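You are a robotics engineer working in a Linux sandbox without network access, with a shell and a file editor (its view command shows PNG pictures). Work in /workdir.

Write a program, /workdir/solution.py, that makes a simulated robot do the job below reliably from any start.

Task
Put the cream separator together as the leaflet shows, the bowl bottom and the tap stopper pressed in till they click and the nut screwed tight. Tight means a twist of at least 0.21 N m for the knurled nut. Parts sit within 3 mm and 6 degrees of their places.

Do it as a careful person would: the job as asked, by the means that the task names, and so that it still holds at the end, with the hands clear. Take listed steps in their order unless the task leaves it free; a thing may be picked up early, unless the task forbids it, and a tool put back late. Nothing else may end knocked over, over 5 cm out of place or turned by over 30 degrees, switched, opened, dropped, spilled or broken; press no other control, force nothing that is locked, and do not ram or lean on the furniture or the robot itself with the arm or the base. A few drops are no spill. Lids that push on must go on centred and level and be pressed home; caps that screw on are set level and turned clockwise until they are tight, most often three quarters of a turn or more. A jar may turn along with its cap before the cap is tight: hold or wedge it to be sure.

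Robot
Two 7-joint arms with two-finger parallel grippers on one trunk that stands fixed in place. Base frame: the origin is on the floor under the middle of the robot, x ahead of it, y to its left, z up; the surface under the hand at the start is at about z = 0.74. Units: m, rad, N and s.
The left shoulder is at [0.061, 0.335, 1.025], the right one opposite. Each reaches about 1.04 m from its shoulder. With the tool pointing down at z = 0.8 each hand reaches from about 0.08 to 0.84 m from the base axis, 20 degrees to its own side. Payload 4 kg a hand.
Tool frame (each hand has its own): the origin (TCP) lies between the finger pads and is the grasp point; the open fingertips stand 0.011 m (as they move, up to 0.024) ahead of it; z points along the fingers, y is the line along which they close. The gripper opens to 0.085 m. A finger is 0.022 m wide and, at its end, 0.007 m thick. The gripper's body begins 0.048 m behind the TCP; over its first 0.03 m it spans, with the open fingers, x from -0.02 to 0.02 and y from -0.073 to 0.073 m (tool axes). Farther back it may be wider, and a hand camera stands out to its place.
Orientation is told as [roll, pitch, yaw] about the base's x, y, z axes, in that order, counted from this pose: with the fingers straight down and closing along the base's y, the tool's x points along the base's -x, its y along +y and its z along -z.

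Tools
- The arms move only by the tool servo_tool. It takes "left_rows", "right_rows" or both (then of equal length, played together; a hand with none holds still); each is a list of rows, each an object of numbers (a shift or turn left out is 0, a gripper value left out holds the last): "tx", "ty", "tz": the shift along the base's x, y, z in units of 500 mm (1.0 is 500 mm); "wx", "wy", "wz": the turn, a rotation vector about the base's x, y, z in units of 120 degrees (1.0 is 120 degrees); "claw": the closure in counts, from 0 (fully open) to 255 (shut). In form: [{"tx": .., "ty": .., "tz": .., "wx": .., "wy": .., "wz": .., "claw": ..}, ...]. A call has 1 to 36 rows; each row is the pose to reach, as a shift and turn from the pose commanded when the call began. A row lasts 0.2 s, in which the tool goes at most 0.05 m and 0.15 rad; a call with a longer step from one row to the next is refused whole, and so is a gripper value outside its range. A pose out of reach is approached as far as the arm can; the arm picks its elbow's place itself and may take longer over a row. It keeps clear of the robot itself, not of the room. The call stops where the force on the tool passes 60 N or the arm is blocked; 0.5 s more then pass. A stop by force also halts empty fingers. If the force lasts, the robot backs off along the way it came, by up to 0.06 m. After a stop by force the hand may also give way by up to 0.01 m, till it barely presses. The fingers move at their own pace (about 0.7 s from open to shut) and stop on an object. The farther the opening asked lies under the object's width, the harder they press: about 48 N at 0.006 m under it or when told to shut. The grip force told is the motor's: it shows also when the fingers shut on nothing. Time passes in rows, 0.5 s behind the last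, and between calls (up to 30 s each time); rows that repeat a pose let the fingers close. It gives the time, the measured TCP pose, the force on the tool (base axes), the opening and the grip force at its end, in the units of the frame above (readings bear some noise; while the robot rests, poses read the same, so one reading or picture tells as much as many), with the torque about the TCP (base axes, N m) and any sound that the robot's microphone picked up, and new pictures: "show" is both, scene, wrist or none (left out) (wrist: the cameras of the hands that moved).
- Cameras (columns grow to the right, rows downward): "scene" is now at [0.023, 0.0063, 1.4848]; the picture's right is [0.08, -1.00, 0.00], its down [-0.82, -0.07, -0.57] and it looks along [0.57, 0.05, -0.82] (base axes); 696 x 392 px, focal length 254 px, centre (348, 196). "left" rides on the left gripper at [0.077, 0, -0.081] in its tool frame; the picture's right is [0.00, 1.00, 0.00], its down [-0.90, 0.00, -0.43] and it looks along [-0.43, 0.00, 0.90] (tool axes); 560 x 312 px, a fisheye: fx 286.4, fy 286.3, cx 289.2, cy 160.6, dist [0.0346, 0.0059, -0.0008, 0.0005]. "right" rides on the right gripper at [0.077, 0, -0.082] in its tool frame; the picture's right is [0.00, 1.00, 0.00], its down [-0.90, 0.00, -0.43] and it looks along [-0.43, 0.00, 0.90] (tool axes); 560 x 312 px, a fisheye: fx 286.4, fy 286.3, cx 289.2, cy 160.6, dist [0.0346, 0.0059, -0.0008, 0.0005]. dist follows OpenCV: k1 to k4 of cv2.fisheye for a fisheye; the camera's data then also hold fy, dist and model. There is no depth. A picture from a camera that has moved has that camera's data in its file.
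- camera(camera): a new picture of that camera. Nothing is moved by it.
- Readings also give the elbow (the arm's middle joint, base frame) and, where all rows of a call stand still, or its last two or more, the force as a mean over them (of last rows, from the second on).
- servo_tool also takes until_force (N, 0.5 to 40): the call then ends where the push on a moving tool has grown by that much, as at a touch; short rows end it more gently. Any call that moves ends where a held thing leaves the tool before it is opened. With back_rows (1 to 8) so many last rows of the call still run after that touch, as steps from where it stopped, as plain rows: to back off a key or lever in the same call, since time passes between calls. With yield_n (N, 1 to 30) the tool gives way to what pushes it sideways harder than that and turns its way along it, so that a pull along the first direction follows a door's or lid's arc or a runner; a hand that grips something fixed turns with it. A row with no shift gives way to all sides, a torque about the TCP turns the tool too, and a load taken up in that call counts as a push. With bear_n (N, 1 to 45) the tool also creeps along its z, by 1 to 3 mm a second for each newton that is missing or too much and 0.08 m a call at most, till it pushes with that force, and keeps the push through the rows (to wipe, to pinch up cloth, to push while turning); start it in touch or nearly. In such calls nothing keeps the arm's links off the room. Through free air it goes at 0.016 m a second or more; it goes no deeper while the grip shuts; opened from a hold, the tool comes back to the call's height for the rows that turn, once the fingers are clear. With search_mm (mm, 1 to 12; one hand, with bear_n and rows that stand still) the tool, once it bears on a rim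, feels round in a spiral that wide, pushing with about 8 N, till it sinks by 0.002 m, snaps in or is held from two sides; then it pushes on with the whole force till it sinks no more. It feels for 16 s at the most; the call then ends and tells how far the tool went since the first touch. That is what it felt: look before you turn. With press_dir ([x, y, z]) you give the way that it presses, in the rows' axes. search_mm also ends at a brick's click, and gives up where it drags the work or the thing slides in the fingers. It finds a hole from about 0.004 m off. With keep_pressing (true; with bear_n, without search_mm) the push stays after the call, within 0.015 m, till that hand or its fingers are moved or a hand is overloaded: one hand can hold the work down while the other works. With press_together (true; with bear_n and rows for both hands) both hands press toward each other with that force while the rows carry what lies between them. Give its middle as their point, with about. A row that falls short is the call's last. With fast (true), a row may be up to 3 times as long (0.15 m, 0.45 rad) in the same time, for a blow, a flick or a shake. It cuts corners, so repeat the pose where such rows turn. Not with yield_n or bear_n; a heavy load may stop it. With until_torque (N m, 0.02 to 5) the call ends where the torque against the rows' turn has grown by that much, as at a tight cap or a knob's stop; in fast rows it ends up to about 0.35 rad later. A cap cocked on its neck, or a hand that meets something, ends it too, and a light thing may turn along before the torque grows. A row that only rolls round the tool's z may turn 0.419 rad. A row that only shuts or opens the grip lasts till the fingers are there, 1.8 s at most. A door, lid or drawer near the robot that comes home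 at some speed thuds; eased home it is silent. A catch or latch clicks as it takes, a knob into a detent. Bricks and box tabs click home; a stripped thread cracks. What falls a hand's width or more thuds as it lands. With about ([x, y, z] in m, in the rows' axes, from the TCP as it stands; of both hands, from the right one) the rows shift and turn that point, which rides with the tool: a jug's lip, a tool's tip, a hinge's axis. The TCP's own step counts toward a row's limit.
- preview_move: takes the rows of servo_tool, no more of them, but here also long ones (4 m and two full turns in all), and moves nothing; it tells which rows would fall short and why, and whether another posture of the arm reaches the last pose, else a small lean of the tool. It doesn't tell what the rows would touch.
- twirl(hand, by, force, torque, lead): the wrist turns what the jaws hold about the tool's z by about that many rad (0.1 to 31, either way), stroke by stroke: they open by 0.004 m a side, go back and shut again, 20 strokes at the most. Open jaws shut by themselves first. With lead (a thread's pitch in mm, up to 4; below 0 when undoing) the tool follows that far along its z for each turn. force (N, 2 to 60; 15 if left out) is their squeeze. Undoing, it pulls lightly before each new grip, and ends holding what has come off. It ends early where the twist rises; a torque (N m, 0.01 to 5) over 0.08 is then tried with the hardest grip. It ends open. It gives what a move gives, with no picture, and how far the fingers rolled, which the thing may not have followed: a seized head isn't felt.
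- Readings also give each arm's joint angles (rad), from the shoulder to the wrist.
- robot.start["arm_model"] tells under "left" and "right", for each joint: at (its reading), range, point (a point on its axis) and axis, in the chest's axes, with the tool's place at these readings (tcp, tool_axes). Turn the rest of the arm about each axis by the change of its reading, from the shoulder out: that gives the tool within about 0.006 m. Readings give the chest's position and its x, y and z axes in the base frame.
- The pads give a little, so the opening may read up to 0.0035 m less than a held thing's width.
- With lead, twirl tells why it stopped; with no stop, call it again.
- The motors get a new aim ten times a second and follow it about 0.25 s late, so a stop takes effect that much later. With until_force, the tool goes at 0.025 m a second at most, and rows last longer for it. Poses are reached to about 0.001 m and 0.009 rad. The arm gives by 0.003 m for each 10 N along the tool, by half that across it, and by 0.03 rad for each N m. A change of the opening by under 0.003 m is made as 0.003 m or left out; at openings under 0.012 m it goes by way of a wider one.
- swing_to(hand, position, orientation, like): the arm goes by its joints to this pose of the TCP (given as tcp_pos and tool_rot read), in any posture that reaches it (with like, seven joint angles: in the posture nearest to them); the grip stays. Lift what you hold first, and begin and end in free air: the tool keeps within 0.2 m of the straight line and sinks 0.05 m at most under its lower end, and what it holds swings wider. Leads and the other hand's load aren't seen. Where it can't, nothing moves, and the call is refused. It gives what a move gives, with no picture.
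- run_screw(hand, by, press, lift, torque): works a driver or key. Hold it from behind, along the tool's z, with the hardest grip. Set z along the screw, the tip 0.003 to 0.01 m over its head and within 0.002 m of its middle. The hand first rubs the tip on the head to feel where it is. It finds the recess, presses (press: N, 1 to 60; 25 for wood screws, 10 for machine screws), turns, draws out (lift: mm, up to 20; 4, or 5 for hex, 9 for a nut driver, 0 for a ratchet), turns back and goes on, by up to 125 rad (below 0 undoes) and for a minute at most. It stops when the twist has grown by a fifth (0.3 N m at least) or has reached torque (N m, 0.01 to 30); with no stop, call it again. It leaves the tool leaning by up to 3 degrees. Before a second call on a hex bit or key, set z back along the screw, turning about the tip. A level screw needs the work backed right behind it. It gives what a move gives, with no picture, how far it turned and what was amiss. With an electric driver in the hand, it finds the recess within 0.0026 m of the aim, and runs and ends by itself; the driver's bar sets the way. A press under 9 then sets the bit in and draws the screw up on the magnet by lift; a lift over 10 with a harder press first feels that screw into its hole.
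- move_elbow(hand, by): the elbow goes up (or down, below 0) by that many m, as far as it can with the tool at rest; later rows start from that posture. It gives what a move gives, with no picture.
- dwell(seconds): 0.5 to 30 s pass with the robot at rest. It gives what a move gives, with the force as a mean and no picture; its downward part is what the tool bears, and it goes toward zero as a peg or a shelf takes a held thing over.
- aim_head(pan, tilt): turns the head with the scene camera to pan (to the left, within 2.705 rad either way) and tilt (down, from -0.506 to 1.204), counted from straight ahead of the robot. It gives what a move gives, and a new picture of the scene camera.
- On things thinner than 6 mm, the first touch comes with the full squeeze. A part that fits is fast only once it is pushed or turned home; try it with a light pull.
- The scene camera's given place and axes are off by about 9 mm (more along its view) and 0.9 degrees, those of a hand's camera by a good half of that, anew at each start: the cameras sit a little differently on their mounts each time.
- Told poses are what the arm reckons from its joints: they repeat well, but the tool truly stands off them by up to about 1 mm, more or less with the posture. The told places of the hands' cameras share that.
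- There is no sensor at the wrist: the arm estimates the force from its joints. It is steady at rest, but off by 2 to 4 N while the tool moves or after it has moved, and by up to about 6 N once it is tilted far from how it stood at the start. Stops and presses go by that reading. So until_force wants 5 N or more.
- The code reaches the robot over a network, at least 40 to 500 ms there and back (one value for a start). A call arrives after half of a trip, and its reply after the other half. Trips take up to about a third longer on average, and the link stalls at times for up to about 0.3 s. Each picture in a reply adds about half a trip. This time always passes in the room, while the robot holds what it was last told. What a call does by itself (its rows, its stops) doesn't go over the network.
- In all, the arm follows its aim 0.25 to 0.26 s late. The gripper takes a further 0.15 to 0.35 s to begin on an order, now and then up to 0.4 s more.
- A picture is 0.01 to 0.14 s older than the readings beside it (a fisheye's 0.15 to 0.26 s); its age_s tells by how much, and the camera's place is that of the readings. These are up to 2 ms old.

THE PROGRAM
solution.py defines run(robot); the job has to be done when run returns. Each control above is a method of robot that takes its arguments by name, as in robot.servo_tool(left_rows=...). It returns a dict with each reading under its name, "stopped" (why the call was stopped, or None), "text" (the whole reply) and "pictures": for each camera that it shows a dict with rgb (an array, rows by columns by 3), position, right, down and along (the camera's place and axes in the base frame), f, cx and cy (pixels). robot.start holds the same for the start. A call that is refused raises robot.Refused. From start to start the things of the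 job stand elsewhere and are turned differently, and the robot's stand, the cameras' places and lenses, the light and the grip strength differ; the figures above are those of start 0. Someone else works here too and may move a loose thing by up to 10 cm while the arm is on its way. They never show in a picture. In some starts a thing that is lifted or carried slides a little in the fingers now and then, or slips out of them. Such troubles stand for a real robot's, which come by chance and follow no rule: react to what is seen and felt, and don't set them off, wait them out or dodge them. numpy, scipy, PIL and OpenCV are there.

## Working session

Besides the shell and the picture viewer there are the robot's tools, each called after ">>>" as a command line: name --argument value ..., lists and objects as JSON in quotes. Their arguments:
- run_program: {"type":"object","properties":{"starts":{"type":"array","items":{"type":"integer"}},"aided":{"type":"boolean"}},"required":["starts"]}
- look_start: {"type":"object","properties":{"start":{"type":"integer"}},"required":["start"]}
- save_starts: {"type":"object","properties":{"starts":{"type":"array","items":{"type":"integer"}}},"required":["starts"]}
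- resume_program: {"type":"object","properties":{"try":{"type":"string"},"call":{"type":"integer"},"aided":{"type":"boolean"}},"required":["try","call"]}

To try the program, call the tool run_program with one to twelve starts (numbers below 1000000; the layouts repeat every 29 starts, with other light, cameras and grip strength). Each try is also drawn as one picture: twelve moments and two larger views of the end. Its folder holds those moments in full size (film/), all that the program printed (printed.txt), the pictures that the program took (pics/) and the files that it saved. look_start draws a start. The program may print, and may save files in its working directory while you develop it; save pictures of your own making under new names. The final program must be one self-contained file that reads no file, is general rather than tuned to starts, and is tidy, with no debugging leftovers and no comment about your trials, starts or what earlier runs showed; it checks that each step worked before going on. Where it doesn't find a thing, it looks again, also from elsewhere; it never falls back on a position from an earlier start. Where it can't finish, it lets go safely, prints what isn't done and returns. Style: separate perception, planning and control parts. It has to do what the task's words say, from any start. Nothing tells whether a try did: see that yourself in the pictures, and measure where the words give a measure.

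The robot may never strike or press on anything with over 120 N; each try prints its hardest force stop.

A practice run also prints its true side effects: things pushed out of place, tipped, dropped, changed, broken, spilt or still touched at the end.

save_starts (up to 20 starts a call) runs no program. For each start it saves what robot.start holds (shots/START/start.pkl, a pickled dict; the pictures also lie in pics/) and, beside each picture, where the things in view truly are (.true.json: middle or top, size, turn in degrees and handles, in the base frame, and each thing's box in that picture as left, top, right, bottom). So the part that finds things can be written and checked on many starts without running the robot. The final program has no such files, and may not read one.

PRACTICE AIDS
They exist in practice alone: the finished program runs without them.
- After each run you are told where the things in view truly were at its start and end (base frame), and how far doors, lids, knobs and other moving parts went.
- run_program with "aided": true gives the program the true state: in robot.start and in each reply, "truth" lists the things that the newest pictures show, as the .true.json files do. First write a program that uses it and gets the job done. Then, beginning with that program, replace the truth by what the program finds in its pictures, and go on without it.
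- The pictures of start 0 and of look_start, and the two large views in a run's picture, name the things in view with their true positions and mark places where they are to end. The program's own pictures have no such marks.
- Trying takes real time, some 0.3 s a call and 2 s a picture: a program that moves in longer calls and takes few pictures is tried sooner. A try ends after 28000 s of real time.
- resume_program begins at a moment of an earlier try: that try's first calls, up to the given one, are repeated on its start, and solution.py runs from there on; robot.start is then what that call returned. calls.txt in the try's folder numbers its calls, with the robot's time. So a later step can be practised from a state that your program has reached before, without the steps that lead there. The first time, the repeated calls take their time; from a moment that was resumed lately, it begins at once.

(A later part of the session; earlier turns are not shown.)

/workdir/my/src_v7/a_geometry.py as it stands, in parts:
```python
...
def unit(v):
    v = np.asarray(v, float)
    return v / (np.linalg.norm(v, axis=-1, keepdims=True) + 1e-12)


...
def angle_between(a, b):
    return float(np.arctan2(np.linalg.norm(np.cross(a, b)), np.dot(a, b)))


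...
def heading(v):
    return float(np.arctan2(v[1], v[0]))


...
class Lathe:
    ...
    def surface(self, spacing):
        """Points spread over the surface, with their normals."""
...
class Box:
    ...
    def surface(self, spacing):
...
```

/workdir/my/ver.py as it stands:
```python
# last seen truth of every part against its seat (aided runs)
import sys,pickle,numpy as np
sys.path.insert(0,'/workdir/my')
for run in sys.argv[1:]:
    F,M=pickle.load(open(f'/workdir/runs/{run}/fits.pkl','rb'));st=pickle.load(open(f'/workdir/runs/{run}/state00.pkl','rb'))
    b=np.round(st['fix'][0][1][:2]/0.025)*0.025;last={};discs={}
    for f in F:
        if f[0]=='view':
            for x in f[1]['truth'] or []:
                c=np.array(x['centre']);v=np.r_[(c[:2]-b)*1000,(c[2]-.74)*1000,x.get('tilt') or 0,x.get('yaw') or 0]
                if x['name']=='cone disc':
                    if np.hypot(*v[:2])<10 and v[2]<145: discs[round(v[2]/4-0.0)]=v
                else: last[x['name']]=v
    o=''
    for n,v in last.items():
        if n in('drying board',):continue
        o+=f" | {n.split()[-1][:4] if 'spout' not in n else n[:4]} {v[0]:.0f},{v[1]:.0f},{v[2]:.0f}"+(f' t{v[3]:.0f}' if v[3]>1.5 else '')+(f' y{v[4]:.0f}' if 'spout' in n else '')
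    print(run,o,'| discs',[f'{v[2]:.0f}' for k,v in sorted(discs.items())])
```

View /workdir/runs/042_start3023/film.png

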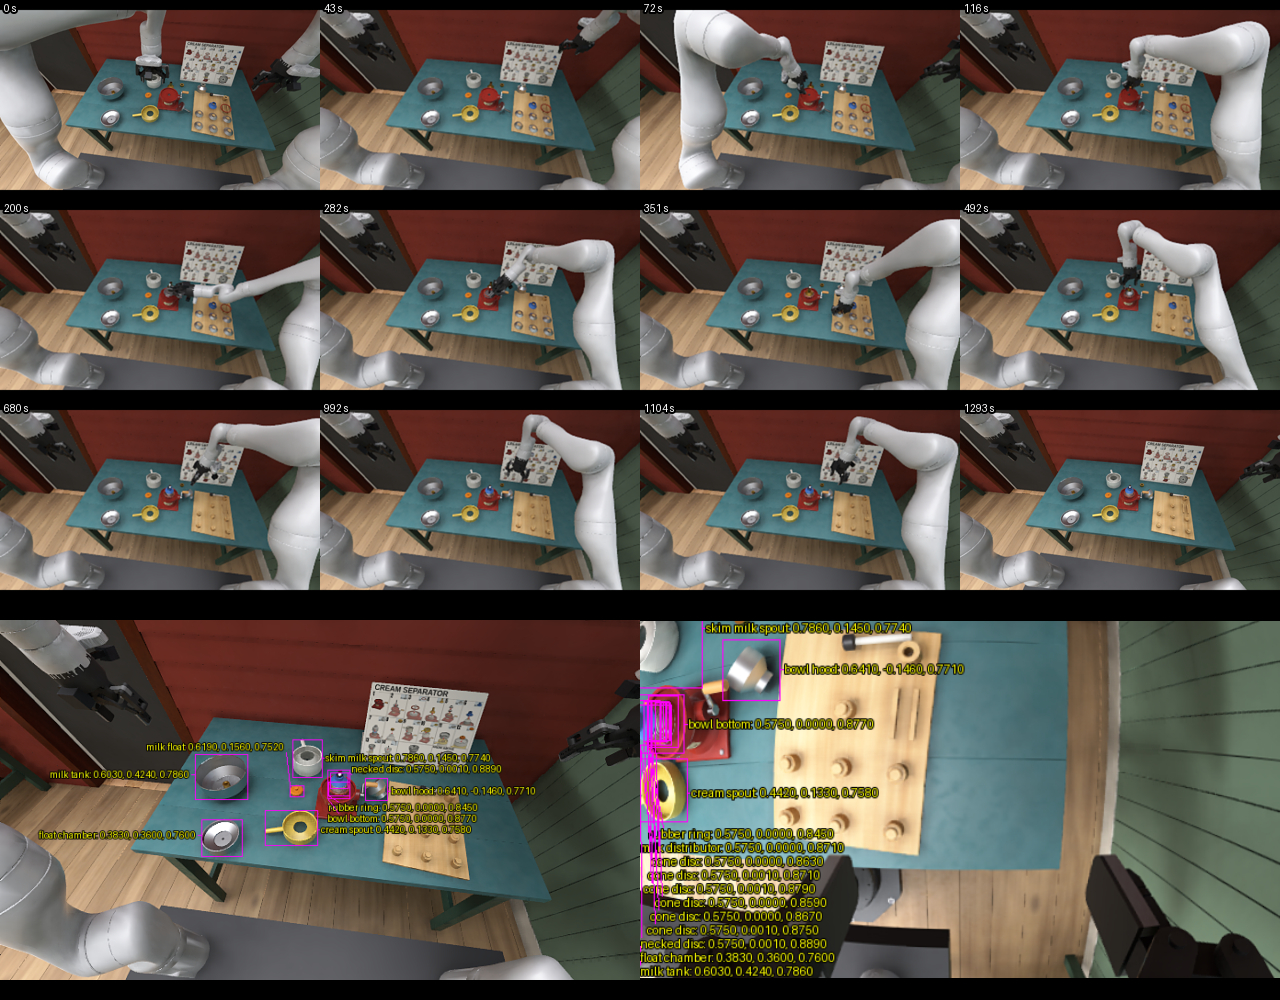

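```bash
cd /workdir; cat src/a_geometry.py | sed -n 100,349p; cat src/e_kinematics.py
```

```text
    @property
    def axis(self):
        return self.R[:, 2]

    @property
    def tilt(self):
        return angle_between(self.axis, UP)

    @property
    def yaw(self):
        return heading(self.R[:, 0])


class Lathe:
    """A solid of revolution about z.

    The outline runs counter-clockwise in the (r, z) plane, in millimetres. A third number at
    a corner tells how well that crease shows in a picture when it is not part of the contour.
    """

    def __init__(self, colour, outline, frame=None):
        table = np.array([(*corner, 0.0)[:3] for corner in outline], float)
        self.colour = colour
        self.frame = frame or Pose()
        self.start = table[:, :2] * MM
        self.crease = table[:, 2]
        self.step = np.roll(self.start, -1, axis=0) - self.start
        self.length = np.linalg.norm(self.step, axis=1)
        self.normal = np.c_[self.step[:, 1], -self.step[:, 0]] / self.length[:, None]
        self.real = (self.start[:, 0] > 0) | (self.step[:, 0] != 0)

    def distance(self, points):
        """Signed distance from points in the shape's frame to the solid."""
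        q = self.frame.local(points)
        dr = np.hypot(q[..., 0], q[..., 1])[..., None] + 1e-9 - self.start[:, 0]
        dz = q[..., 2:] - self.start[:, 1]
        sr, sz = self.step.T
        along = np.clip((dr * sr + dz * sz) / self.length ** 2, 0, 1)
        gap = np.hypot(dr - along * sr, dz - along * sz)[..., self.real].min(-1)
        crossed = ((dz < 0) != (dz < sz)) & (dr < sr * dz / np.where(sz == 0, 1, sz))
        return np.where(crossed.sum(-1) % 2 == 1, -gap, gap)

    def hides(self, points, eye):
        """Which of the points the solid hides from the eye."""
        p = self.frame.local(points)
        d = self.frame.local(eye) - p
        span = np.linalg.norm(d, axis=1, keepdims=True)
        d /= span
        r0, z0 = self.start[self.real].T
        sr, sz = self.step[self.real].T
        sz = np.where(sz == 0, 2e-5, sz)
        r_at, r_rate = r0 + sr / sz * (p[:, 2:] - z0), sr / sz * d[:, 2:]
        a = (d[:, :2] ** 2).sum(1, keepdims=True) - r_rate ** 2 + 1e-15
        b = (p[:, :2] * d[:, :2]).sum(1, keepdims=True) - r_at * r_rate
        c = (p[:, :2] ** 2).sum(1, keepdims=True) - r_at ** 2
        square = b * b - a * c
        root = np.sqrt(np.maximum(square, 0))
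        hidden = np.zeros(len(p), bool)
        for s in ((-b - root) / a, (-b + root) / a):
            share = (p[:, 2:] + s * d[:, 2:] - z0) / sz
            hidden |= ((square > 0) & (s > MM) & (s < span) & (share >= 0) & (share <= 1)).any(1)
        return hidden

    def edges(self, eye, spacing):
        """Points, tangents and weights along the creases and contours that face the eye."""
        e = self.frame.local(eye)
        corner = np.nonzero(self.start[:, 0] > 0)[0]
        count = np.clip(2 * np.pi * self.start[corner, 0] / spacing, 10, 72).astype(int)
        i = np.repeat(corner, count)
        angle = np.concatenate([(np.arange(n) + 0.37 * k) * 2 * np.pi / n for k, n in enumerate(count)])
        cos, sin = np.cos(angle), np.sin(angle)
        r, z = self.start[i].T
        sight = np.c_[e[0] * cos + e[1] * sin - r, e[2] - z]
        after, before = (sight * self.normal[i]).sum(1) > 0, (sight * self.normal[i - 1]).sum(1) > 0
        weight = np.where(after != before, 1.0, self.crease[i] * after)
        out = unit(self.normal[i] + self.normal[i - 1])
        rows = [np.c_[r * cos, r * sin, z, -sin, cos, 0 * z, out[:, 0] * cos, out[:, 0] * sin, out[:, 1],
                      weight][weight > 0]]
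        for k in np.nonzero((self.normal[:, 0] > 0.05) & (self.length > 3 * MM))[0]:
            (r0, z0), (nr, nz), (tr, tz) = self.start[k], self.normal[k], self.step[k] / self.length[k]
            cosine = (nr * r0 - nz * (e[2] - z0)) / (nr * np.hypot(e[0], e[1]) + 1e-12)
            if abs(cosine) < 0.98:
                n = int(np.clip(self.length[k] / spacing, 1, 24))
                r, z = (self.start[k] + self.step[k] * (np.arange(n)[:, None] + 0.5) / n).T
                for side in (-1, 1):
                    c, s, _ = level(heading(e) + side * np.arccos(cosine))
                    rest = np.tile([tr * c, tr * s, tz, nr * c, nr * s, nz, 1.0], (n, 1))
                    rows.append(np.c_[r * c, r * s, z, rest])
        rows = np.vstack(rows)
        R = self.frame.R
        return self.frame.place(rows[:, :3]), rows[:, 3:6] @ R.T, rows[:, 6:9] @ R.T, rows[:, 9]

    def surface(self, spacing):
        """Points spread over the surface, with their normals."""
        rows = []
        for k in np.nonzero(self.real)[0]:
            rings = max(1, round(self.length[k] / spacing))
            for j in range(rings):
                r, z = self.start[k] + self.step[k] * (j + 0.5) / rings
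                n = max(3, round(2 * np.pi * r / spacing * min(1.0, self.length[k] / spacing)))
                angle = (np.arange(n) + 0.37 * (j + k)) * 2 * np.pi / n
                cos, sin, (nr, nz) = np.cos(angle), np.sin(angle), self.normal[k]
                rows.append(np.c_[r * cos, r * sin, np.full(n, z), nr * cos, nr * sin, np.full(n, nz)])
        rows = np.vstack(rows)
        return self.frame.place(rows[:, :3]), rows[:, 3:] @ self.frame.R.T

    def corners(self, spacing):
        """Points around every circle of the outline."""
        rings = []
        for r, z in self.start:
            angle = np.linspace(0, 2 * np.pi, max(8, round(2 * np.pi * r / spacing)), endpoint=False)
            rings.append(np.c_[r * np.cos(angle), r * np.sin(angle), np.full(len(angle), z)])
        return self.frame.place(np.vstack(rings))


class Box:
    """A box between two opposite corners, given in millimetres."""

    def __init__(self, colour, low, high, frame=None, crease=0.0):
        low, high = np.array(low) * MM, np.array(high) * MM
        self.colour, self.crease = colour, crease
        self.half = np.abs(high - low) / 2
        self.frame = (frame or Pose()) @ Pose((low + high) / 2)

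    def distance(self, points):
        q = np.abs(self.frame.local(points)) - self.half
        return np.linalg.norm(np.maximum(q, 0), axis=-1) + np.minimum(q.max(-1), 0)

    def hides(self, points, eye):
        p = self.frame.local(points)
        d = self.frame.local(eye) - p + 1e-12
        a, b = (-self.half - p) / d, (self.half - p) / d
        enter, leave = np.minimum(a, b).max(1), np.maximum(a, b).min(1)
        return (enter < leave) & (leave * np.linalg.norm(d, axis=1) > MM) & (enter < 1)

    def edges(self, eye, spacing):
        e, axes, rows = self.frame.local(eye), np.eye(3), [np.zeros((0, 10))]
        for k, si, sj in itertools.product(range(3), (-1, 1), (-1, 1)):
            i, j = (k + 1) % 3, (k + 2) % 3
            facing = int(si * e[i] > self.half[i]) + int(sj * e[j] > self.half[j])
            weight = (0.0, 1.0, self.crease)[facing]
            if weight:
                n = int(np.clip(2 * self.half[k] / spacing, 1, 40))
                out = si * axes[i] + sj * axes[j]
                points = (out + axes[k] * ((2 * np.arange(n)[:, None] + 1) / n - 1)) * self.half
                rows.append(np.c_[points, np.tile([*axes[k], *unit(out), weight], (n, 1))])
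        rows = np.vstack(rows)
        R = self.frame.R
        return self.frame.place(rows[:, :3]), rows[:, 3:6] @ R.T, rows[:, 6:9] @ R.T, rows[:, 9]

    def surface(self, spacing):
        counts = np.maximum(1, np.round(2 * self.half / spacing)).astype(int)
        ticks = [(2 * np.arange(n) + 1) / n - 1 for n in counts]
        points, normals = [], []
        for k, side in itertools.product(range(3), (-1, 1)):
            grid = np.array(list(itertools.product(*[[side] if i == k else ticks[i] for i in range(3)])))
            points.append(grid * self.half)
            normals.append(np.tile(side * np.eye(3)[k], (len(grid), 1)))
        return self.frame.place(np.vstack(points)), np.vstack(normals) @ self.frame.R.T

    def corners(self, spacing):
        """Points along the twelve edges."""
        ticks = [np.linspace(-1, 1, max(2, int(np.ceil(2 * h / spacing)) + 1)) for h in self.half]
        grid = np.array(list(itertools.product(*ticks)))
        return self.frame.place(grid[(np.abs(grid) == 1).sum(1) >= 2] * self.half)


class Shape:
    """The union of solids. Those in `plain` take up room but are not matched in pictures."""

    def __init__(self, solids, plain=(), symmetric=True):
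        self.seen, self.solids, self.symmetric = list(solids), [*solids, *plain], symmetric
        rough = np.vstack([s.corners(5 * MM) for s in self.solids])
        self.low, self.high = rough.min(0), rough.max(0)
        self.centre = (self.low + self.high) / 2
        self.radius = np.linalg.norm(rough - self.centre, axis=1).max()
        self.hull = np.vstack([s.corners(np.clip(self.radius / 12, 3 * MM, 12 * MM)) for s in self.solids])
        self.spacing = float(np.clip(self.radius / 12, 2 * MM, 12 * MM))
        skins = [s.surface(1.5 * self.spacing) for s in self.seen]
        self.skin = np.vstack([points for points, _ in skins])
        self.skin_normal = np.vstack([normals for _, normals in skins])
        self.skin_colour = np.concatenate([[s.colour] * len(points) for s, (points, _) in zip(self.seen, skins)])

    @cached_property
    def body(self):
        """The shape without what sticks out from it sideways."""
        return self if self.symmetric else Shape(self.seen[:1])

    @cached_property
    def pipe(self):
        """What sticks out from the shape sideways."""
        return Shape(self.seen[1:])

    @cached_property
    def dense(self):
        """Points all over the surface, at most 2 mm apart."""
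        return np.vstack([points for s in self.solids for points in (s.surface(2 * MM)[0], s.corners(2 * MM))])

    def distance(self, points):
        return np.min([s.distance(points) for s in self.solids], axis=0)

    def hides(self, points, eye):
        return np.any([s.hides(points, eye) for s in self.solids], axis=0)

    def edges(self, eye, spacing=None):
        """Visible edge points with their tangents, outward directions, weights and colours."""
        parts = [s.edges(eye, spacing or self.spacing) for s in self.seen]
        colour = np.concatenate([np.full(len(part[0]), s.colour) for s, part in zip(self.seen, parts)])
        points, tangents, out, weight = (np.concatenate(column) for column in zip(*parts))
        keep = ~self.hides(points + 0.2 * MM * out, eye)
        return points[keep], tangents[keep], out[keep], weight[keep], colour[keep]

    def visible_skin(self, eye, most=120):
        facing = np.nonzero((unit(eye - self.skin) * self.skin_normal).sum(1) > 0.3)[0]
        facing = facing[::len(facing) // most + 1]
        facing = facing[~self.hides(self.skin[facing] + 0.3 * MM * self.skin_normal[facing], eye)]
        return self.skin[facing], self.skin_colour[facing]


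@dataclass(eq=False)
class Thing:
    """A shape at a place."""

    name: str
    shape: Shape
    pose: Pose
    score: float = 0.0

    @property
    def centre(self):
        return self.pose.place(self.shape.centre)

    def at(self, pose):
        return Thing(self.name, self.shape, pose)

    def distance(self, points):
        return self.shape.distance(self.pose.local(points))

    def hides(self, points, eye):
        to_centre, rays = self.centre - eye, unit(points - eye)
        near = np.linalg.norm(np.cross(rays, to_centre), axis=1) < self.shape.radius
        hidden = np.zeros(len(points), bool)
        if near.any():
            hidden[near] = self.shape.hides(self.pose.local(points[near]), self.pose.local(eye))
        return hidden


def hidden_by(things, points, eye):
    return np.any([np.zeros(len(points), bool), *(thing.hides(points, eye) for thing in things)], axis=0)


# ======================================================================================
# Planning: what the arms reach
# ======================================================================================

TOOL_DOWN = np.diag([-1.0, 1.0, -1.0])


def tool_axes(camera_side, lean=0.0):
    """Tool orientation with the camera toward a heading and the fingers leaning toward that side."""
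    return turn_z(camera_side + np.pi) @ turn_y(lean) @ TOOL_DOWN


def rows_between(a, b, step=0.04, twist=0.13):
    """How many rows of a servo call it takes to get from one pose to another."""
    return max(np.linalg.norm(b.p - a.p) / step, np.linalg.norm(rotvec_of(b.R @ a.R.T)) / twist)


def glide(start, end, step=0.04, twist=0.13):
    """Poses on the straight way from one pose to another."""
    rotvec, count = rotvec_of(end.R @ start.R.T), int(rows_between(start, end, step, twist)) + 1
    return [Pose(start.p + (end.p - start.p) * k / count, turn(rotvec * k / count) @ start.R)
            for k in range(1, count)] + [end]


class Kinematics:
    """One arm's joints, from the model that the robot tells."""

    STRETCH = 0.734

    def __init__(self, model, chest):
        points = chest.place(model["point"])
        self.chest, self.shoulder = chest.p, np.r_[points[0, :2], points[1, 2]]
        self.upper = np.linalg.norm(points[3] - points[1])
        self.fore = np.linalg.norm(points[5] - points[3])
        self.hand = np.linalg.norm(chest.place(model["tcp"]) - points[5])
        self.mirror = np.sign(np.dot(model["axis"][6], model["tool_axes"][2]))

    def upright_posture(self, p, R):
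        """Joint angles with the elbow at its highest, for one or many tool poses, and the arm's stretch."""
        z, y = R[..., 2], R[..., 1]
        line = p - self.hand * z - self.shoulder
        stretch = np.linalg.norm(line, axis=-1)
        d = np.clip(stretch, 0.15, self.upper + self.fore - 1e-4)
        pan, out = np.arctan2(line[..., 1], line[..., 0]), np.hypot(line[..., 0], line[..., 1])
        lift = np.arctan2(out, line[..., 2]) - np.arccos((self.upper ** 2 + d * d - self.fore ** 2)
                                                         / (2 * self.upper * d))
        bend = np.arccos((d * d - self.upper ** 2 - self.fore ** 2) / (2 * self.upper * self.fore))
        slope = lift + bend
        fore = np.stack([np.sin(slope) * np.cos(pan), np.sin(slope) * np.sin(pan), np.cos(slope)], -1)
        hinge, wrist = np.stack([-np.sin(pan), np.cos(pan), 0 * pan], -1), unit(np.cross(fore, z))

        def about(axis, a, b):
            return np.arctan2((np.cross(a, b) * axis).sum(-1), (a * b).sum(-1))

        joints = [-self.mirror * pan, lift, 0 * pan, bend, self.mirror * about(fore, hinge, wrist),
                  np.arccos(np.clip((fore * z).sum(-1), -1, 1)), self.mirror * about(z, -wrist, y)]
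        return np.stack(joints, -1), stretch

    def tool_pose(self, joints):
        """The tool's pose in a posture with the elbow at its highest."""
        pan, lift, _, bend, roll, pitch, spin = joints * [-self.mirror, 1, 1, 1, self.mirror, 1, self.mirror]
        upper, fore = (np.sin(slope) * level(pan) + np.cos(slope) * UP for slope in (lift, lift + bend))
        wrist = turn(fore * roll) @ level(pan + np.pi / 2)
        z = turn(wrist * pitch) @ fore
        y = turn(z * spin) @ -wrist
        return Pose(self.shoulder + self.upper * upper + self.fore * fore + self.hand * z, np.c_[np.cross(y, z), y, z])

    def sweep(self, start, end):
        """Poses on the way from one pose to another when all joints turn evenly."""
        (a, _), (b, _) = self.upright_posture(start.p, start.R), self.upright_posture(end.p, end.R)
        shares = np.linspace(0, 1, 13)
        poses = [self.tool_pose(a + (b - a) * share) for share in shares]
        rows = np.cumsum([0] + [rows_between(*pair) + 1e-6 for pair in zip(poses, poses[1:])])
        shares = np.interp(np.linspace(0, rows[-1], int(rows[-1]) + 2), rows, shares)
        return [self.tool_pose(a + (b - a) * share) for share in shares[1:-1]] + [end]

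    def strain(self, p, R):
        """How awkward tool poses are for the arm: 0 at ease, infinite where out of reach."""
        joints, stretch = self.upright_posture(p, R)
        _, lift, _, bend, roll, pitch, spin = np.moveaxis(joints, -1, 0)
        from_chest = p - self.hand * R[..., 2] - self.chest
        from_trunk = np.linalg.norm(np.maximum(from_chest, (-np.inf, -np.inf, 0)), axis=-1)
        overs = ((stretch - 0.68) / 0.04, (bend - 2.15) / 0.25, (pitch - 1.75) / 0.2, (0.45 - pitch) / 0.25,
                 (np.abs(spin) - 2.4) / 0.35, (np.abs(roll) - 1.9) / 0.6, (0.2 - lift) / 0.3,
                 (0.33 - from_trunk) / 0.045)
        cost = sum(np.maximum(over, 0) ** 2 for over in overs)
        beyond = ((stretch > self.STRETCH) | (bend > 2.47) | (pitch > 2.0) | (np.abs(spin) > 2.95)
                  | (np.abs(roll) > 2.8) | (from_trunk < 0.25))
        return np.where(beyond, np.inf, cost)

    def within_reach(self, pose, stretch=0.715):
        """The pose, drawn level toward the shoulder if it lies too far out."""
        line = pose.p - self.hand * pose.axis - self.shoulder
        out = np.hypot(line[0], line[1])
        allowed = np.sqrt(max(stretch ** 2 - line[2] ** 2, 0.01))
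        return pose.shifted(min(0.0, allowed - out) * level(heading(line)))

    def eased(self, pose, height):
        """The pose lifted to a height, and drawn in or leaned outward as far as the arm needs."""
        lifted = pose.raised(height - pose.p[2])
        outward = level(heading(pose.p - self.shoulder) - np.pi / 2)
        for lean in np.arange(0, 45, 5) * DEG:
            leaned = lifted.turned(turn(outward * lean), lifted.p)
            if np.isfinite(self.strain(leaned.p, leaned.R)):
                return leaned
        return self.within_reach(lifted)

    def forearm(self, pose):
        """Where the forearm lies at a tool pose: the wrist, with z toward the elbow."""
        (pan, lift, *_), _ = self.upright_posture(pose.p, pose.R)
        elbow = self.shoulder + self.upper * (np.sin(lift) * level(-self.mirror * pan) + np.cos(lift) * UP)
        wrist = pose.p - self.hand * pose.axis
        return Pose(wrist, turn(swing(UP, elbow - wrist)))

    def can_follow(self, path):
        """Whether the arm gets along the path without meeting a limit or flipping its wrist."""
        p, R = np.array([pose.p for pose in path]), np.array([pose.R for pose in path])
        joints, _ = self.upright_posture(p, R)
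        return np.isfinite(self.strain(p, R)[2:]).all() and np.abs(np.diff(joints, axis=0)).max(initial=0) < 0.9
```

```bash
cd /workdir; cat my/t18.py; ls my/*.py | tr '\n' ' '; python3 my/ver.py $(ls runs | grep -E '^042_') | cut -c1-260; for r in 3014 3015 3018; do python3 my/lg.py 042_start$r | grep -E "Step|SLID"; done
```

```text
# offline planning of whole job from saved scenes (surveys or runs), incl. look-ahead
from t11 import *
import devrun
class A: pass
def job_of(sc):
    j=Job.__new__(Job);K=kin();j.arms={h:A() for h in K}
    for h in K: j.arms[h].kinematics=K[h]
    j.scene=sc;j.seats=seats_on(sc.base.pose);j.shunned=[];j.reachable=[];return j
def scene_of(run):
    f=f'/workdir/runs/{run}/state00.pkl'
    return devrun.load_scene(pickle.load(open(f,'rb'))) if os.path.exists(f) else getscene(run)
import os
def plan(run):
    sc=scene_of(run);j=job_of(sc);out=run;T0=time.process_time()
    for st in j.seats:
        nm=st.name;o=''
        if not [t for t in sc.loose if t.name==nm]: out+=f' | {nm} MISSING';sc.mounted.append(st);continue
        t0=time.process_time();odd=False
        for k in range(5):
            th=j.next_part();oth=j.in_the_way(th);P=j.planner
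            tr=P.put_aside(oth,sc.table) if oth else P.next_transfer(th,st.pose,sc.table)
            if oth: o+=f' ASIDE {oth.name}';th=oth
            if not tr: o+=' NONE';break
            o+=' '+desc(tr)+(' rim' if nm=='milk tank' and tr.grip.radius else '')+(' face' if tr.grip.roll else '');odd|=tr.cost>3.5 or nm in('milk tank',NUT) and ' l0 ' not in desc(tr)
            side=1 if tr.hand=='left' else -1
            if P.route(tr.hand,Pose((0.47,0.5*side,TABLE+0.4),tool_axes(0,15*DEG)),tr.pick.tool.shifted(tr.pick.way*STANDOFF),tr.grip.opening*MM) is None: o+=' NOWAYIN'
            held=th.at(tr.pick.tool.inverse()@tr.pick.part);sc.loose.remove(th);P=j.planner
            hov=max(P.hover(tr.hand,th,tr.place.part,tr.place.tool),tr.place.drop+0.012)
            if P.route(tr.hand,tr.pick.tool.shifted(tr.pick.way*STANDOFF),tr.place.tool.raised(hov),tr.grip.width*MM,held) is None: o+=' NOROUTE'
            th.pose=tr.place.part
            if not tr.final and th.name!='tap stopper' and th.pose.tilt<60*DEG: th.pose=Pose([*th.pose.p[:2],TABLE],turn_z(th.pose.yaw))
            if not tr.final and th.name=='tap stopper': c=th.centre;th.pose=resting_pose(th.shape,turn_z(heading(th.pose.axis))@turn_y(87*DEG)).shifted(np.r_[c[:2],0])
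            sc.loose.append(th)
            if tr.final:break
        sc.loose.remove(th);sc.mounted.append(st);dt=time.process_time()-t0
        if dt>10: o+=f' {dt:.0f}s'
        if odd or re.search(r'[A-Z*]|rim|\ds',o): out+=f' | {nm.split()[-1][:4]}'+o
    st=sc.mounted[-1];P=j.planner;h,w=P.shift_by_knob(st,np.array([.003,0,0]));out+=f' KNOB {h} {w and round(angle_between(-w[1].axis,UP)/DEG)}'
    print(out,f'[{time.process_time()-T0:.0f}s]',flush=True)
import re
if __name__=='__main__':
    import multiprocessing as mp
    cv2.setNumThreads(1)
    with mp.Pool(2) as p:p.map(plan,sys.argv[1:],1)
my/b29.py my/ba.py my/base0.py my/bias.py my/cam.py my/dbg.py my/devrun.py my/dv.py my/ed.py my/exp.py my/fallback_028.py my/final.py my/fv.py my/hd.py my/lg.py my/lib0.py my/lib1.py my/mont.py my/p2.py my/prof.py my/refine.py my/sm.py my/sol.py my/survey_dev.py my/t1.py my/t10.py my/t11.py my/t12.py my/t13.py my/t14.py my/t15.py my/t16.py my/t17.py my/t18.py my/t19.py my/t2.py my/t20.py my/t21.py my/t22.py my/t23.py my/t24.py my/t25.py my/t26.py my/t27.py my/t28.py my/t29.py my/t3.py my/t30.py my/t31.py my/t32.py my/t33.py my/t34.py my/t35.py my/t36.py my/t37.py my/t38.py my/t39.py my/t4.py my/t40.py my/t41.py my/t5.py my/t6.py my/t7.py my/t8.py my/t9.py my/tomo.py my/truth.py my/tt.py my/ver.py my/wrapper.py 042_start3013  | ring 0,0,105 | dist 0,0,131 | disc -1,0,149 | hood -1,0,138 | skim 0,35,125 y-90 | crea -20,7,170 y-90 | cham 0,0,201 | tank 0,0,260 | floa 1,0,204 | bott 0,0,137 | nut 0,0,175 | discs ['119', '123', '127', '131', '135', '139']
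042_start3014  | ring 1,0,105 | dist 0,0,131 | disc 0,0,149 | hood 0,-1,138 | skim 1,34,125 y-90 | crea -20,8,170 y-90 | cham 1,0,201 | tank 1,0,260 | floa 0,0,204 | bott 0,0,137 | discs ['119', '123', '127', '131', '135', '139']
042_start3015  | ring -0,-1,105 | dist -0,0,131 | disc -0,0,149 | hood 1,0,138 | skim 2,34,125 y-92 | crea -21,7,170 y-91 | cham -1,0,201 | tank -0,0,260 | floa -1,1,204 | bott -0,0,137 | discs ['119', '123', '127', '131', '135', '139']
042_start3016  | ring -0,0,105 | dist -0,0,131 | disc -0,0,149 | hood -0,0,138 | skim -0,35,125 y-89 | crea -20,7,170 y-91 | cham -0,0,201 | tank 1,-1,260 | floa -0,0,204 | bott -0,0,137 | discs ['119', '123', '127', '131', '135', '139']
042_start3017  | ring 0,-1,105 | dist 0,-1,131 | disc 0,-1,149 | hood 0,-1,138 | skim 0,34,125 y-90 | crea -21,7,170 y-90 | cham 0,0,201 | tank 0,0,260 | floa 0,0,204 | bott 0,0,137 | discs ['119', '123', '127', '131', '135', '139']
042_start3018  | ring 0,0,105 | dist 0,0,131 | disc 0,0,149 | hood 0,0,138 | skim 1,34,125 y-91 | crea -21,7,170 y-90 | cham 0,-1,201 | tank 0,0,260 | floa -1,1,204 | bott 0,0,137 | discs ['119', '123', '127', '131', '135', '139']
042_start3019  | ring 0,0,105 | dist 0,0,131 | disc 0,0,149 | hood 0,0,138 | skim 0,34,125 y-90 | crea -21,7,170 y-90 | cham 0,0,201 | tank 0,0,260 | floa 1,0,204 | bott 0,0,137 | discs ['119', '123', '127', '131', '135', '139']
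042_start3020  | ring 0,0,105 | dist 0,0,131 | disc 0,0,149 | hood 0,1,138 | skim 0,35,125 y-90 | crea -20,7,170 y-90 | cham 1,0,201 | tank 1,0,260 | floa 1,0,204 | bott 0,0,137 | discs ['119', '123', '127', '131', '135', '139']
042_start3021  | ring 1,0,105 | dist 1,0,131 | disc 0,0,149 | hood 0,0,138 | skim 1,35,125 y-90 | crea -21,7,170 y-89 | cham 1,1,201 | tank 1,0,260 | floa -1,0,204 | bott 0,0,137 | nut 0,0,175 | stop 1,0,277 | discs ['119', '123', '127', '131', '135', '139']
042_start3022  | ring -0,0,105 | dist -0,0,131 | disc -0,0,149 | hood -1,0,138 | skim -0,35,125 y-90 | crea -20,7,170 y-90 | cham -0,0,201 | tank -0,-1,260 | floa -0,-1,204 | bott -0,0,137 | discs ['119', '123', '127', '131', '135', '139']
042_start3023  | ring -0,0,105 | dist -0,0,131 | disc -0,1,149 | hood 66,-146,31 t121 | skim 211,145,34 y-161 | crea -133,133,18 y-132 | cham -192,360,20 | tank 28,424,46 | floa 44,156,12 | bott -0,0,137 | discs ['119', '123', '127', '131', '135', '139']
042_start3024  | ring 0,-1,105 | dist 0,0,131 | disc 0,0,149 | hood 0,0,138 | skim 0,34,125 y-90 | crea -20,7,170 y-90 | cham 1,0,201 | tank 0,0,260 | floa 0,-1,204 | bott 0,0,137 | discs ['119', '123', '127', '131', '135', '139']
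1@115 PrT c1.8 l-42 |Step 2: the rubber ring is not where it was.@127 PrT c2.0 l-42 h0.73 h0.58 |rests 4.0 |[ 0.8 -0.4 0.1] t0.1 yaw -0.0 s0.80
10@368 PrT c0.2 l10 |Step 11: the bowl hood is not where it was.@376 PrT c0.3 l0 h0.58 h0.64 |rests 0.1 |[ 0.7 -0.5 -0.1] t0.3 yaw -0.0 s0.80
13@438 PlT c0.3 l0 |Step 14: the fingers did not close on the cream spout.@449 PlT c0.4 l0 h0.53 h0.57 |rests -0.5 |[-0.2 -0.9 -0. ] t0.4 yaw -0.4 s0.75 |yaw -1.8 s0.70 |yaw -0.1 s0.78
0@72 PlF c6.3 l-111 h0.80SLID h0.86 |rests 0.2 PlT c0.3 l0 h0.83 h0.83 |rests 1.2 |[ 0.6 -0.3 1.5] t0.1 yaw -0.0 s0.74 |pressed 20: -0.9 False |pressed 32: -1.8 True |[ 0. -0.  0.7] t0.1 yaw -0.0 s0.82
1@150 PrT c2.2 l-42 h0.75 <166 left> |Step 2: the rubber ring slipped out of the fingers.@167 PrT c2.2 l-42 h0.76 h0.73 |rests 4.0 |[ 0.3 -0.9 -0.4] t0.4 yaw -0.0 s0.77
10@413 PrT c0.6 l0 h0.72 h0.63 |rests 3.8 |rests 3.8 |Step 11: the bowl hood caught on its way down.@433 h0.65SLID |rests -0.0 |[ 0.7 -0. -0.3] t0.5 yaw -0.0 s0.83
```

```bash
cd /workdir/my; export OMP_NUM_THREADS=1 OPENBLAS_NUM_THREADS=1; cat t11.py | head -30; cat > t42.py <<'E'
# parts dropped near the base in stable attitudes: make the cases
from t18 import *
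from scipy.optimize import minimize
def stable(name):
    S=SHAPES[name];P=np.vstack([s.surface(1.5*MM)[0] for s in S.solids]);com=P.mean(0)
    if S.symmetric: com[:2]=0
    H=S.dense-com
    rng=np.random.default_rng(0);res={}
    for _ in range(300):
        u=unit(rng.normal(size=3));step=0.05
        f=lambda u:-(H@u).min()
        h=f(u)
        for it in range(200):
            c=unit(u+step*rng.normal(size=(8,3)));v=-(H@c.T).min(0);k=v.argmin()
            if v[k]<h:h,u=v[k],c[k]
            else: step*=0.9
            if step<0.002:break
        t=round(angle_between(u,UP)/DEG/6)*6;key=(t,0 if S.symmetric or t in(0,180) else round(heading(u)/DEG/45))
        res.setdefault(key,[0,u,h])[0]+=1
    return [(n/300,u,h) for k,(n,u,h) in sorted(res.items()) if n>=9]
if __name__=='__main__':
    ST={n:stable(n) for n in PARTS}
    for n,L in ST.items(): print(n,[f'{p:.2f} t{angle_between(u,UP)/DEG:.0f}'+('' if SHAPES[n].symmetric else f'/{heading(u)/DEG:.0f}')+f' h{h*1000:.0f}' for p,u,h in L])
    pickle.dump(ST,open('/workdir/my/stable.pkl','wb'))
E
time python3 t42.py
```

```text
# offline: initial scene + planning of the whole job on saved surveys
from dv import *
from t9 import kin
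def desc(t):
    l=(t.pick.part.inverse()@t.pick.tool);return f"{t.hand[0]}{'' if t.final else '*'} c{t.cost:.1f} l{angle_between(-l.axis,UP)/DEG:.0f} t{angle_between(-t.pick.tool.axis,UP)/DEG:.0f}"+(f" d{t.place.drop*1000:.0f}" if t.place.drop else '')
def make(run):
    V,m,K=saved(run);S=[v for v in V if v.name=='survey'];t0=time.process_time();sc=Scene(K[0],S);tr=truth(V)
    out=f'{run} {time.process_time()-t0:.0f}s n{len(sc.loose)}'
    for t in sc.loose:
        T=[np.linalg.norm(np.array(x['centre'])-t.centre)*1000 for x in tr if x['name']==t.name]
        out+=f" |{t.name.split()[-1][:4]} {t.score:.2f} e{min(T or [-1]):.0f}"+(f' t{t.pose.tilt/DEG:.0f}' if t.pose.tilt>0.01 else '')
    print(out,flush=True)
    import devrun
    pickle.dump(dict(table=sc.table,fix=[devrun.pk(t) for t in(sc.base,sc.board,sc.leaflet)],loose=[devrun.pk(t) for t in sc.loose],mounted=[]),open(f'/workdir/my/scenes/{run}_sc.pkl','wb'))
def getscene(run):
    import devrun
    return devrun.load_scene(pickle.load(open(f'/workdir/my/scenes/{run}_sc.pkl','rb')))
def seat(sc,nm):
    part=PARTS[nm];b=sc.base.pose
    return Pose(b.p+UP*(part.seat*MM+DISC_PITCH*sum(t.name==nm for t in sc.mounted)),turn_z(b.yaw+part.spout*DEG))
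def plan(run):
    sc=getscene(run);K=kin();out=run
    for nm in STEPS:
        c=[t for t in sc.loose if t.name==nm];out+=f' | {nm.split()[-1][:4]}'
        if not c: out+=' MISSING';continue
        st=seat(sc,nm);th=min(c,key=lambda t:np.linalg.norm(t.centre-st.p));t0=time.process_time()
        for k in range(3):
            P=Planner(K,sc.things,[]);tr=P.next_transfer(th,st,sc.table)
            if not tr: out+=' NONE';break
            out+=' '+desc(tr)
bowl bottom ['0.30 t0 h16', '0.70 t111 h32']
rubber ring ['0.43 t0 h3', '0.56 t180 h3']
milk distributor ['0.24 t0 h17', '0.75 t110 h20']
cone disc ['0.46 t0 h8', '0.54 t180 h9']
necked disc ['0.32 t0 h12', '0.56 t117 h20', '0.12 t180 h17']
bowl hood ['0.15 t0 h29', '0.22 t90 h36', '0.57 t118 h33', '0.06 t180 h33']
knurled nut ['0.27 t0 h7', '0.37 t88 h16', '0.36 t180 h6']
skim milk spout ['0.32 t0/6 h38', '0.08 t90/-114 h57', '0.04 t90/-111 h57', '0.05 t90/16 h63', '0.05 t90/99 h58', '0.11 t90/114 h57', '0.32 t180/142 h29']
cream spout ['0.41 t0/6 h17', '0.08 t89/-116 h56', '0.10 t89/116 h56', '0.39 t180/142 h19']
float chamber ['0.41 t0 h17', '0.25 t89 h58', '0.34 t180 h23']
milk float ['0.41 t0 h8', '0.17 t88 h25', '0.37 t149 h17', '0.05 t180 h16']
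milk tank ['0.75 t0 h41', '0.25 t180 h52']
tap stopper ['0.97 t86 h11', '0.03 t180 h40']
real	0m58.100s
user	0m57.905s
sys	0m0.108s
```

```bash
cd /workdir; ls; ls my; wc -l src/*.py my/final.py; cat build.sh; cat my/resume.txt
```

```text
build.sh
my
pics
runs
shots
solution.py
src
start0
M.npy
__pycache__
a.png
b.png
b29.py
ba.pkl
ba.py
base0.py
bias.py
c.png
cam.py
col.pkl
dbg.py
devrun.py
dv.py
ed.py
exp.py
fallback_028.py
final.py
fv.py
hd.py
l1
lg.py
lib0.py
lib1.py
mont.py
p2.py
prof
prof.py
refine.py
resume.txt
scenes
sm.py
sol.py
src_v1
src_v2
src_v3
src_v4
src_v5
src_v6
src_v7
stable.pkl
survey_dev.py
t1.py
t10.py
t11.py
t12.py
t13.py
t14.py
t15.py
t16.py
t17.py
t18.log
t18.py
t19.py
t2.py
t20.py
t21.py
t22.py
t23.py
t24.py
t25.py
t26.py
t27.py
t28.py
t29.py
t3.py
t30.py
t31.py
t32.py
t33.py
t34.py
t35.py
t36.py
t37.py
t38.log
t38.py
t39.py
t4.py
t40.py
t41.py
t42.py
t5.py
t6.log
t6.py
t7.py
t8.py
t9.log
t9.py
tomo.py
truth.py
tt.py
ver.py
wrapper.py
   349 src/a_geometry.py
   114 src/b_shapes.py
   287 src/c_camera.py
   270 src/d_search.py
   212 src/d_tracking.py
   121 src/e_kinematics.py
   588 src/f_planning.py
   119 src/g_control.py
   652 src/h_job.py
  2704 my/final.py
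  5416 total
#!/bin/sh
cd /workdir; cat src/*.py > my/sol.py; grep -v '^ *print(f"  ' my/sol.py > my/final.py
```

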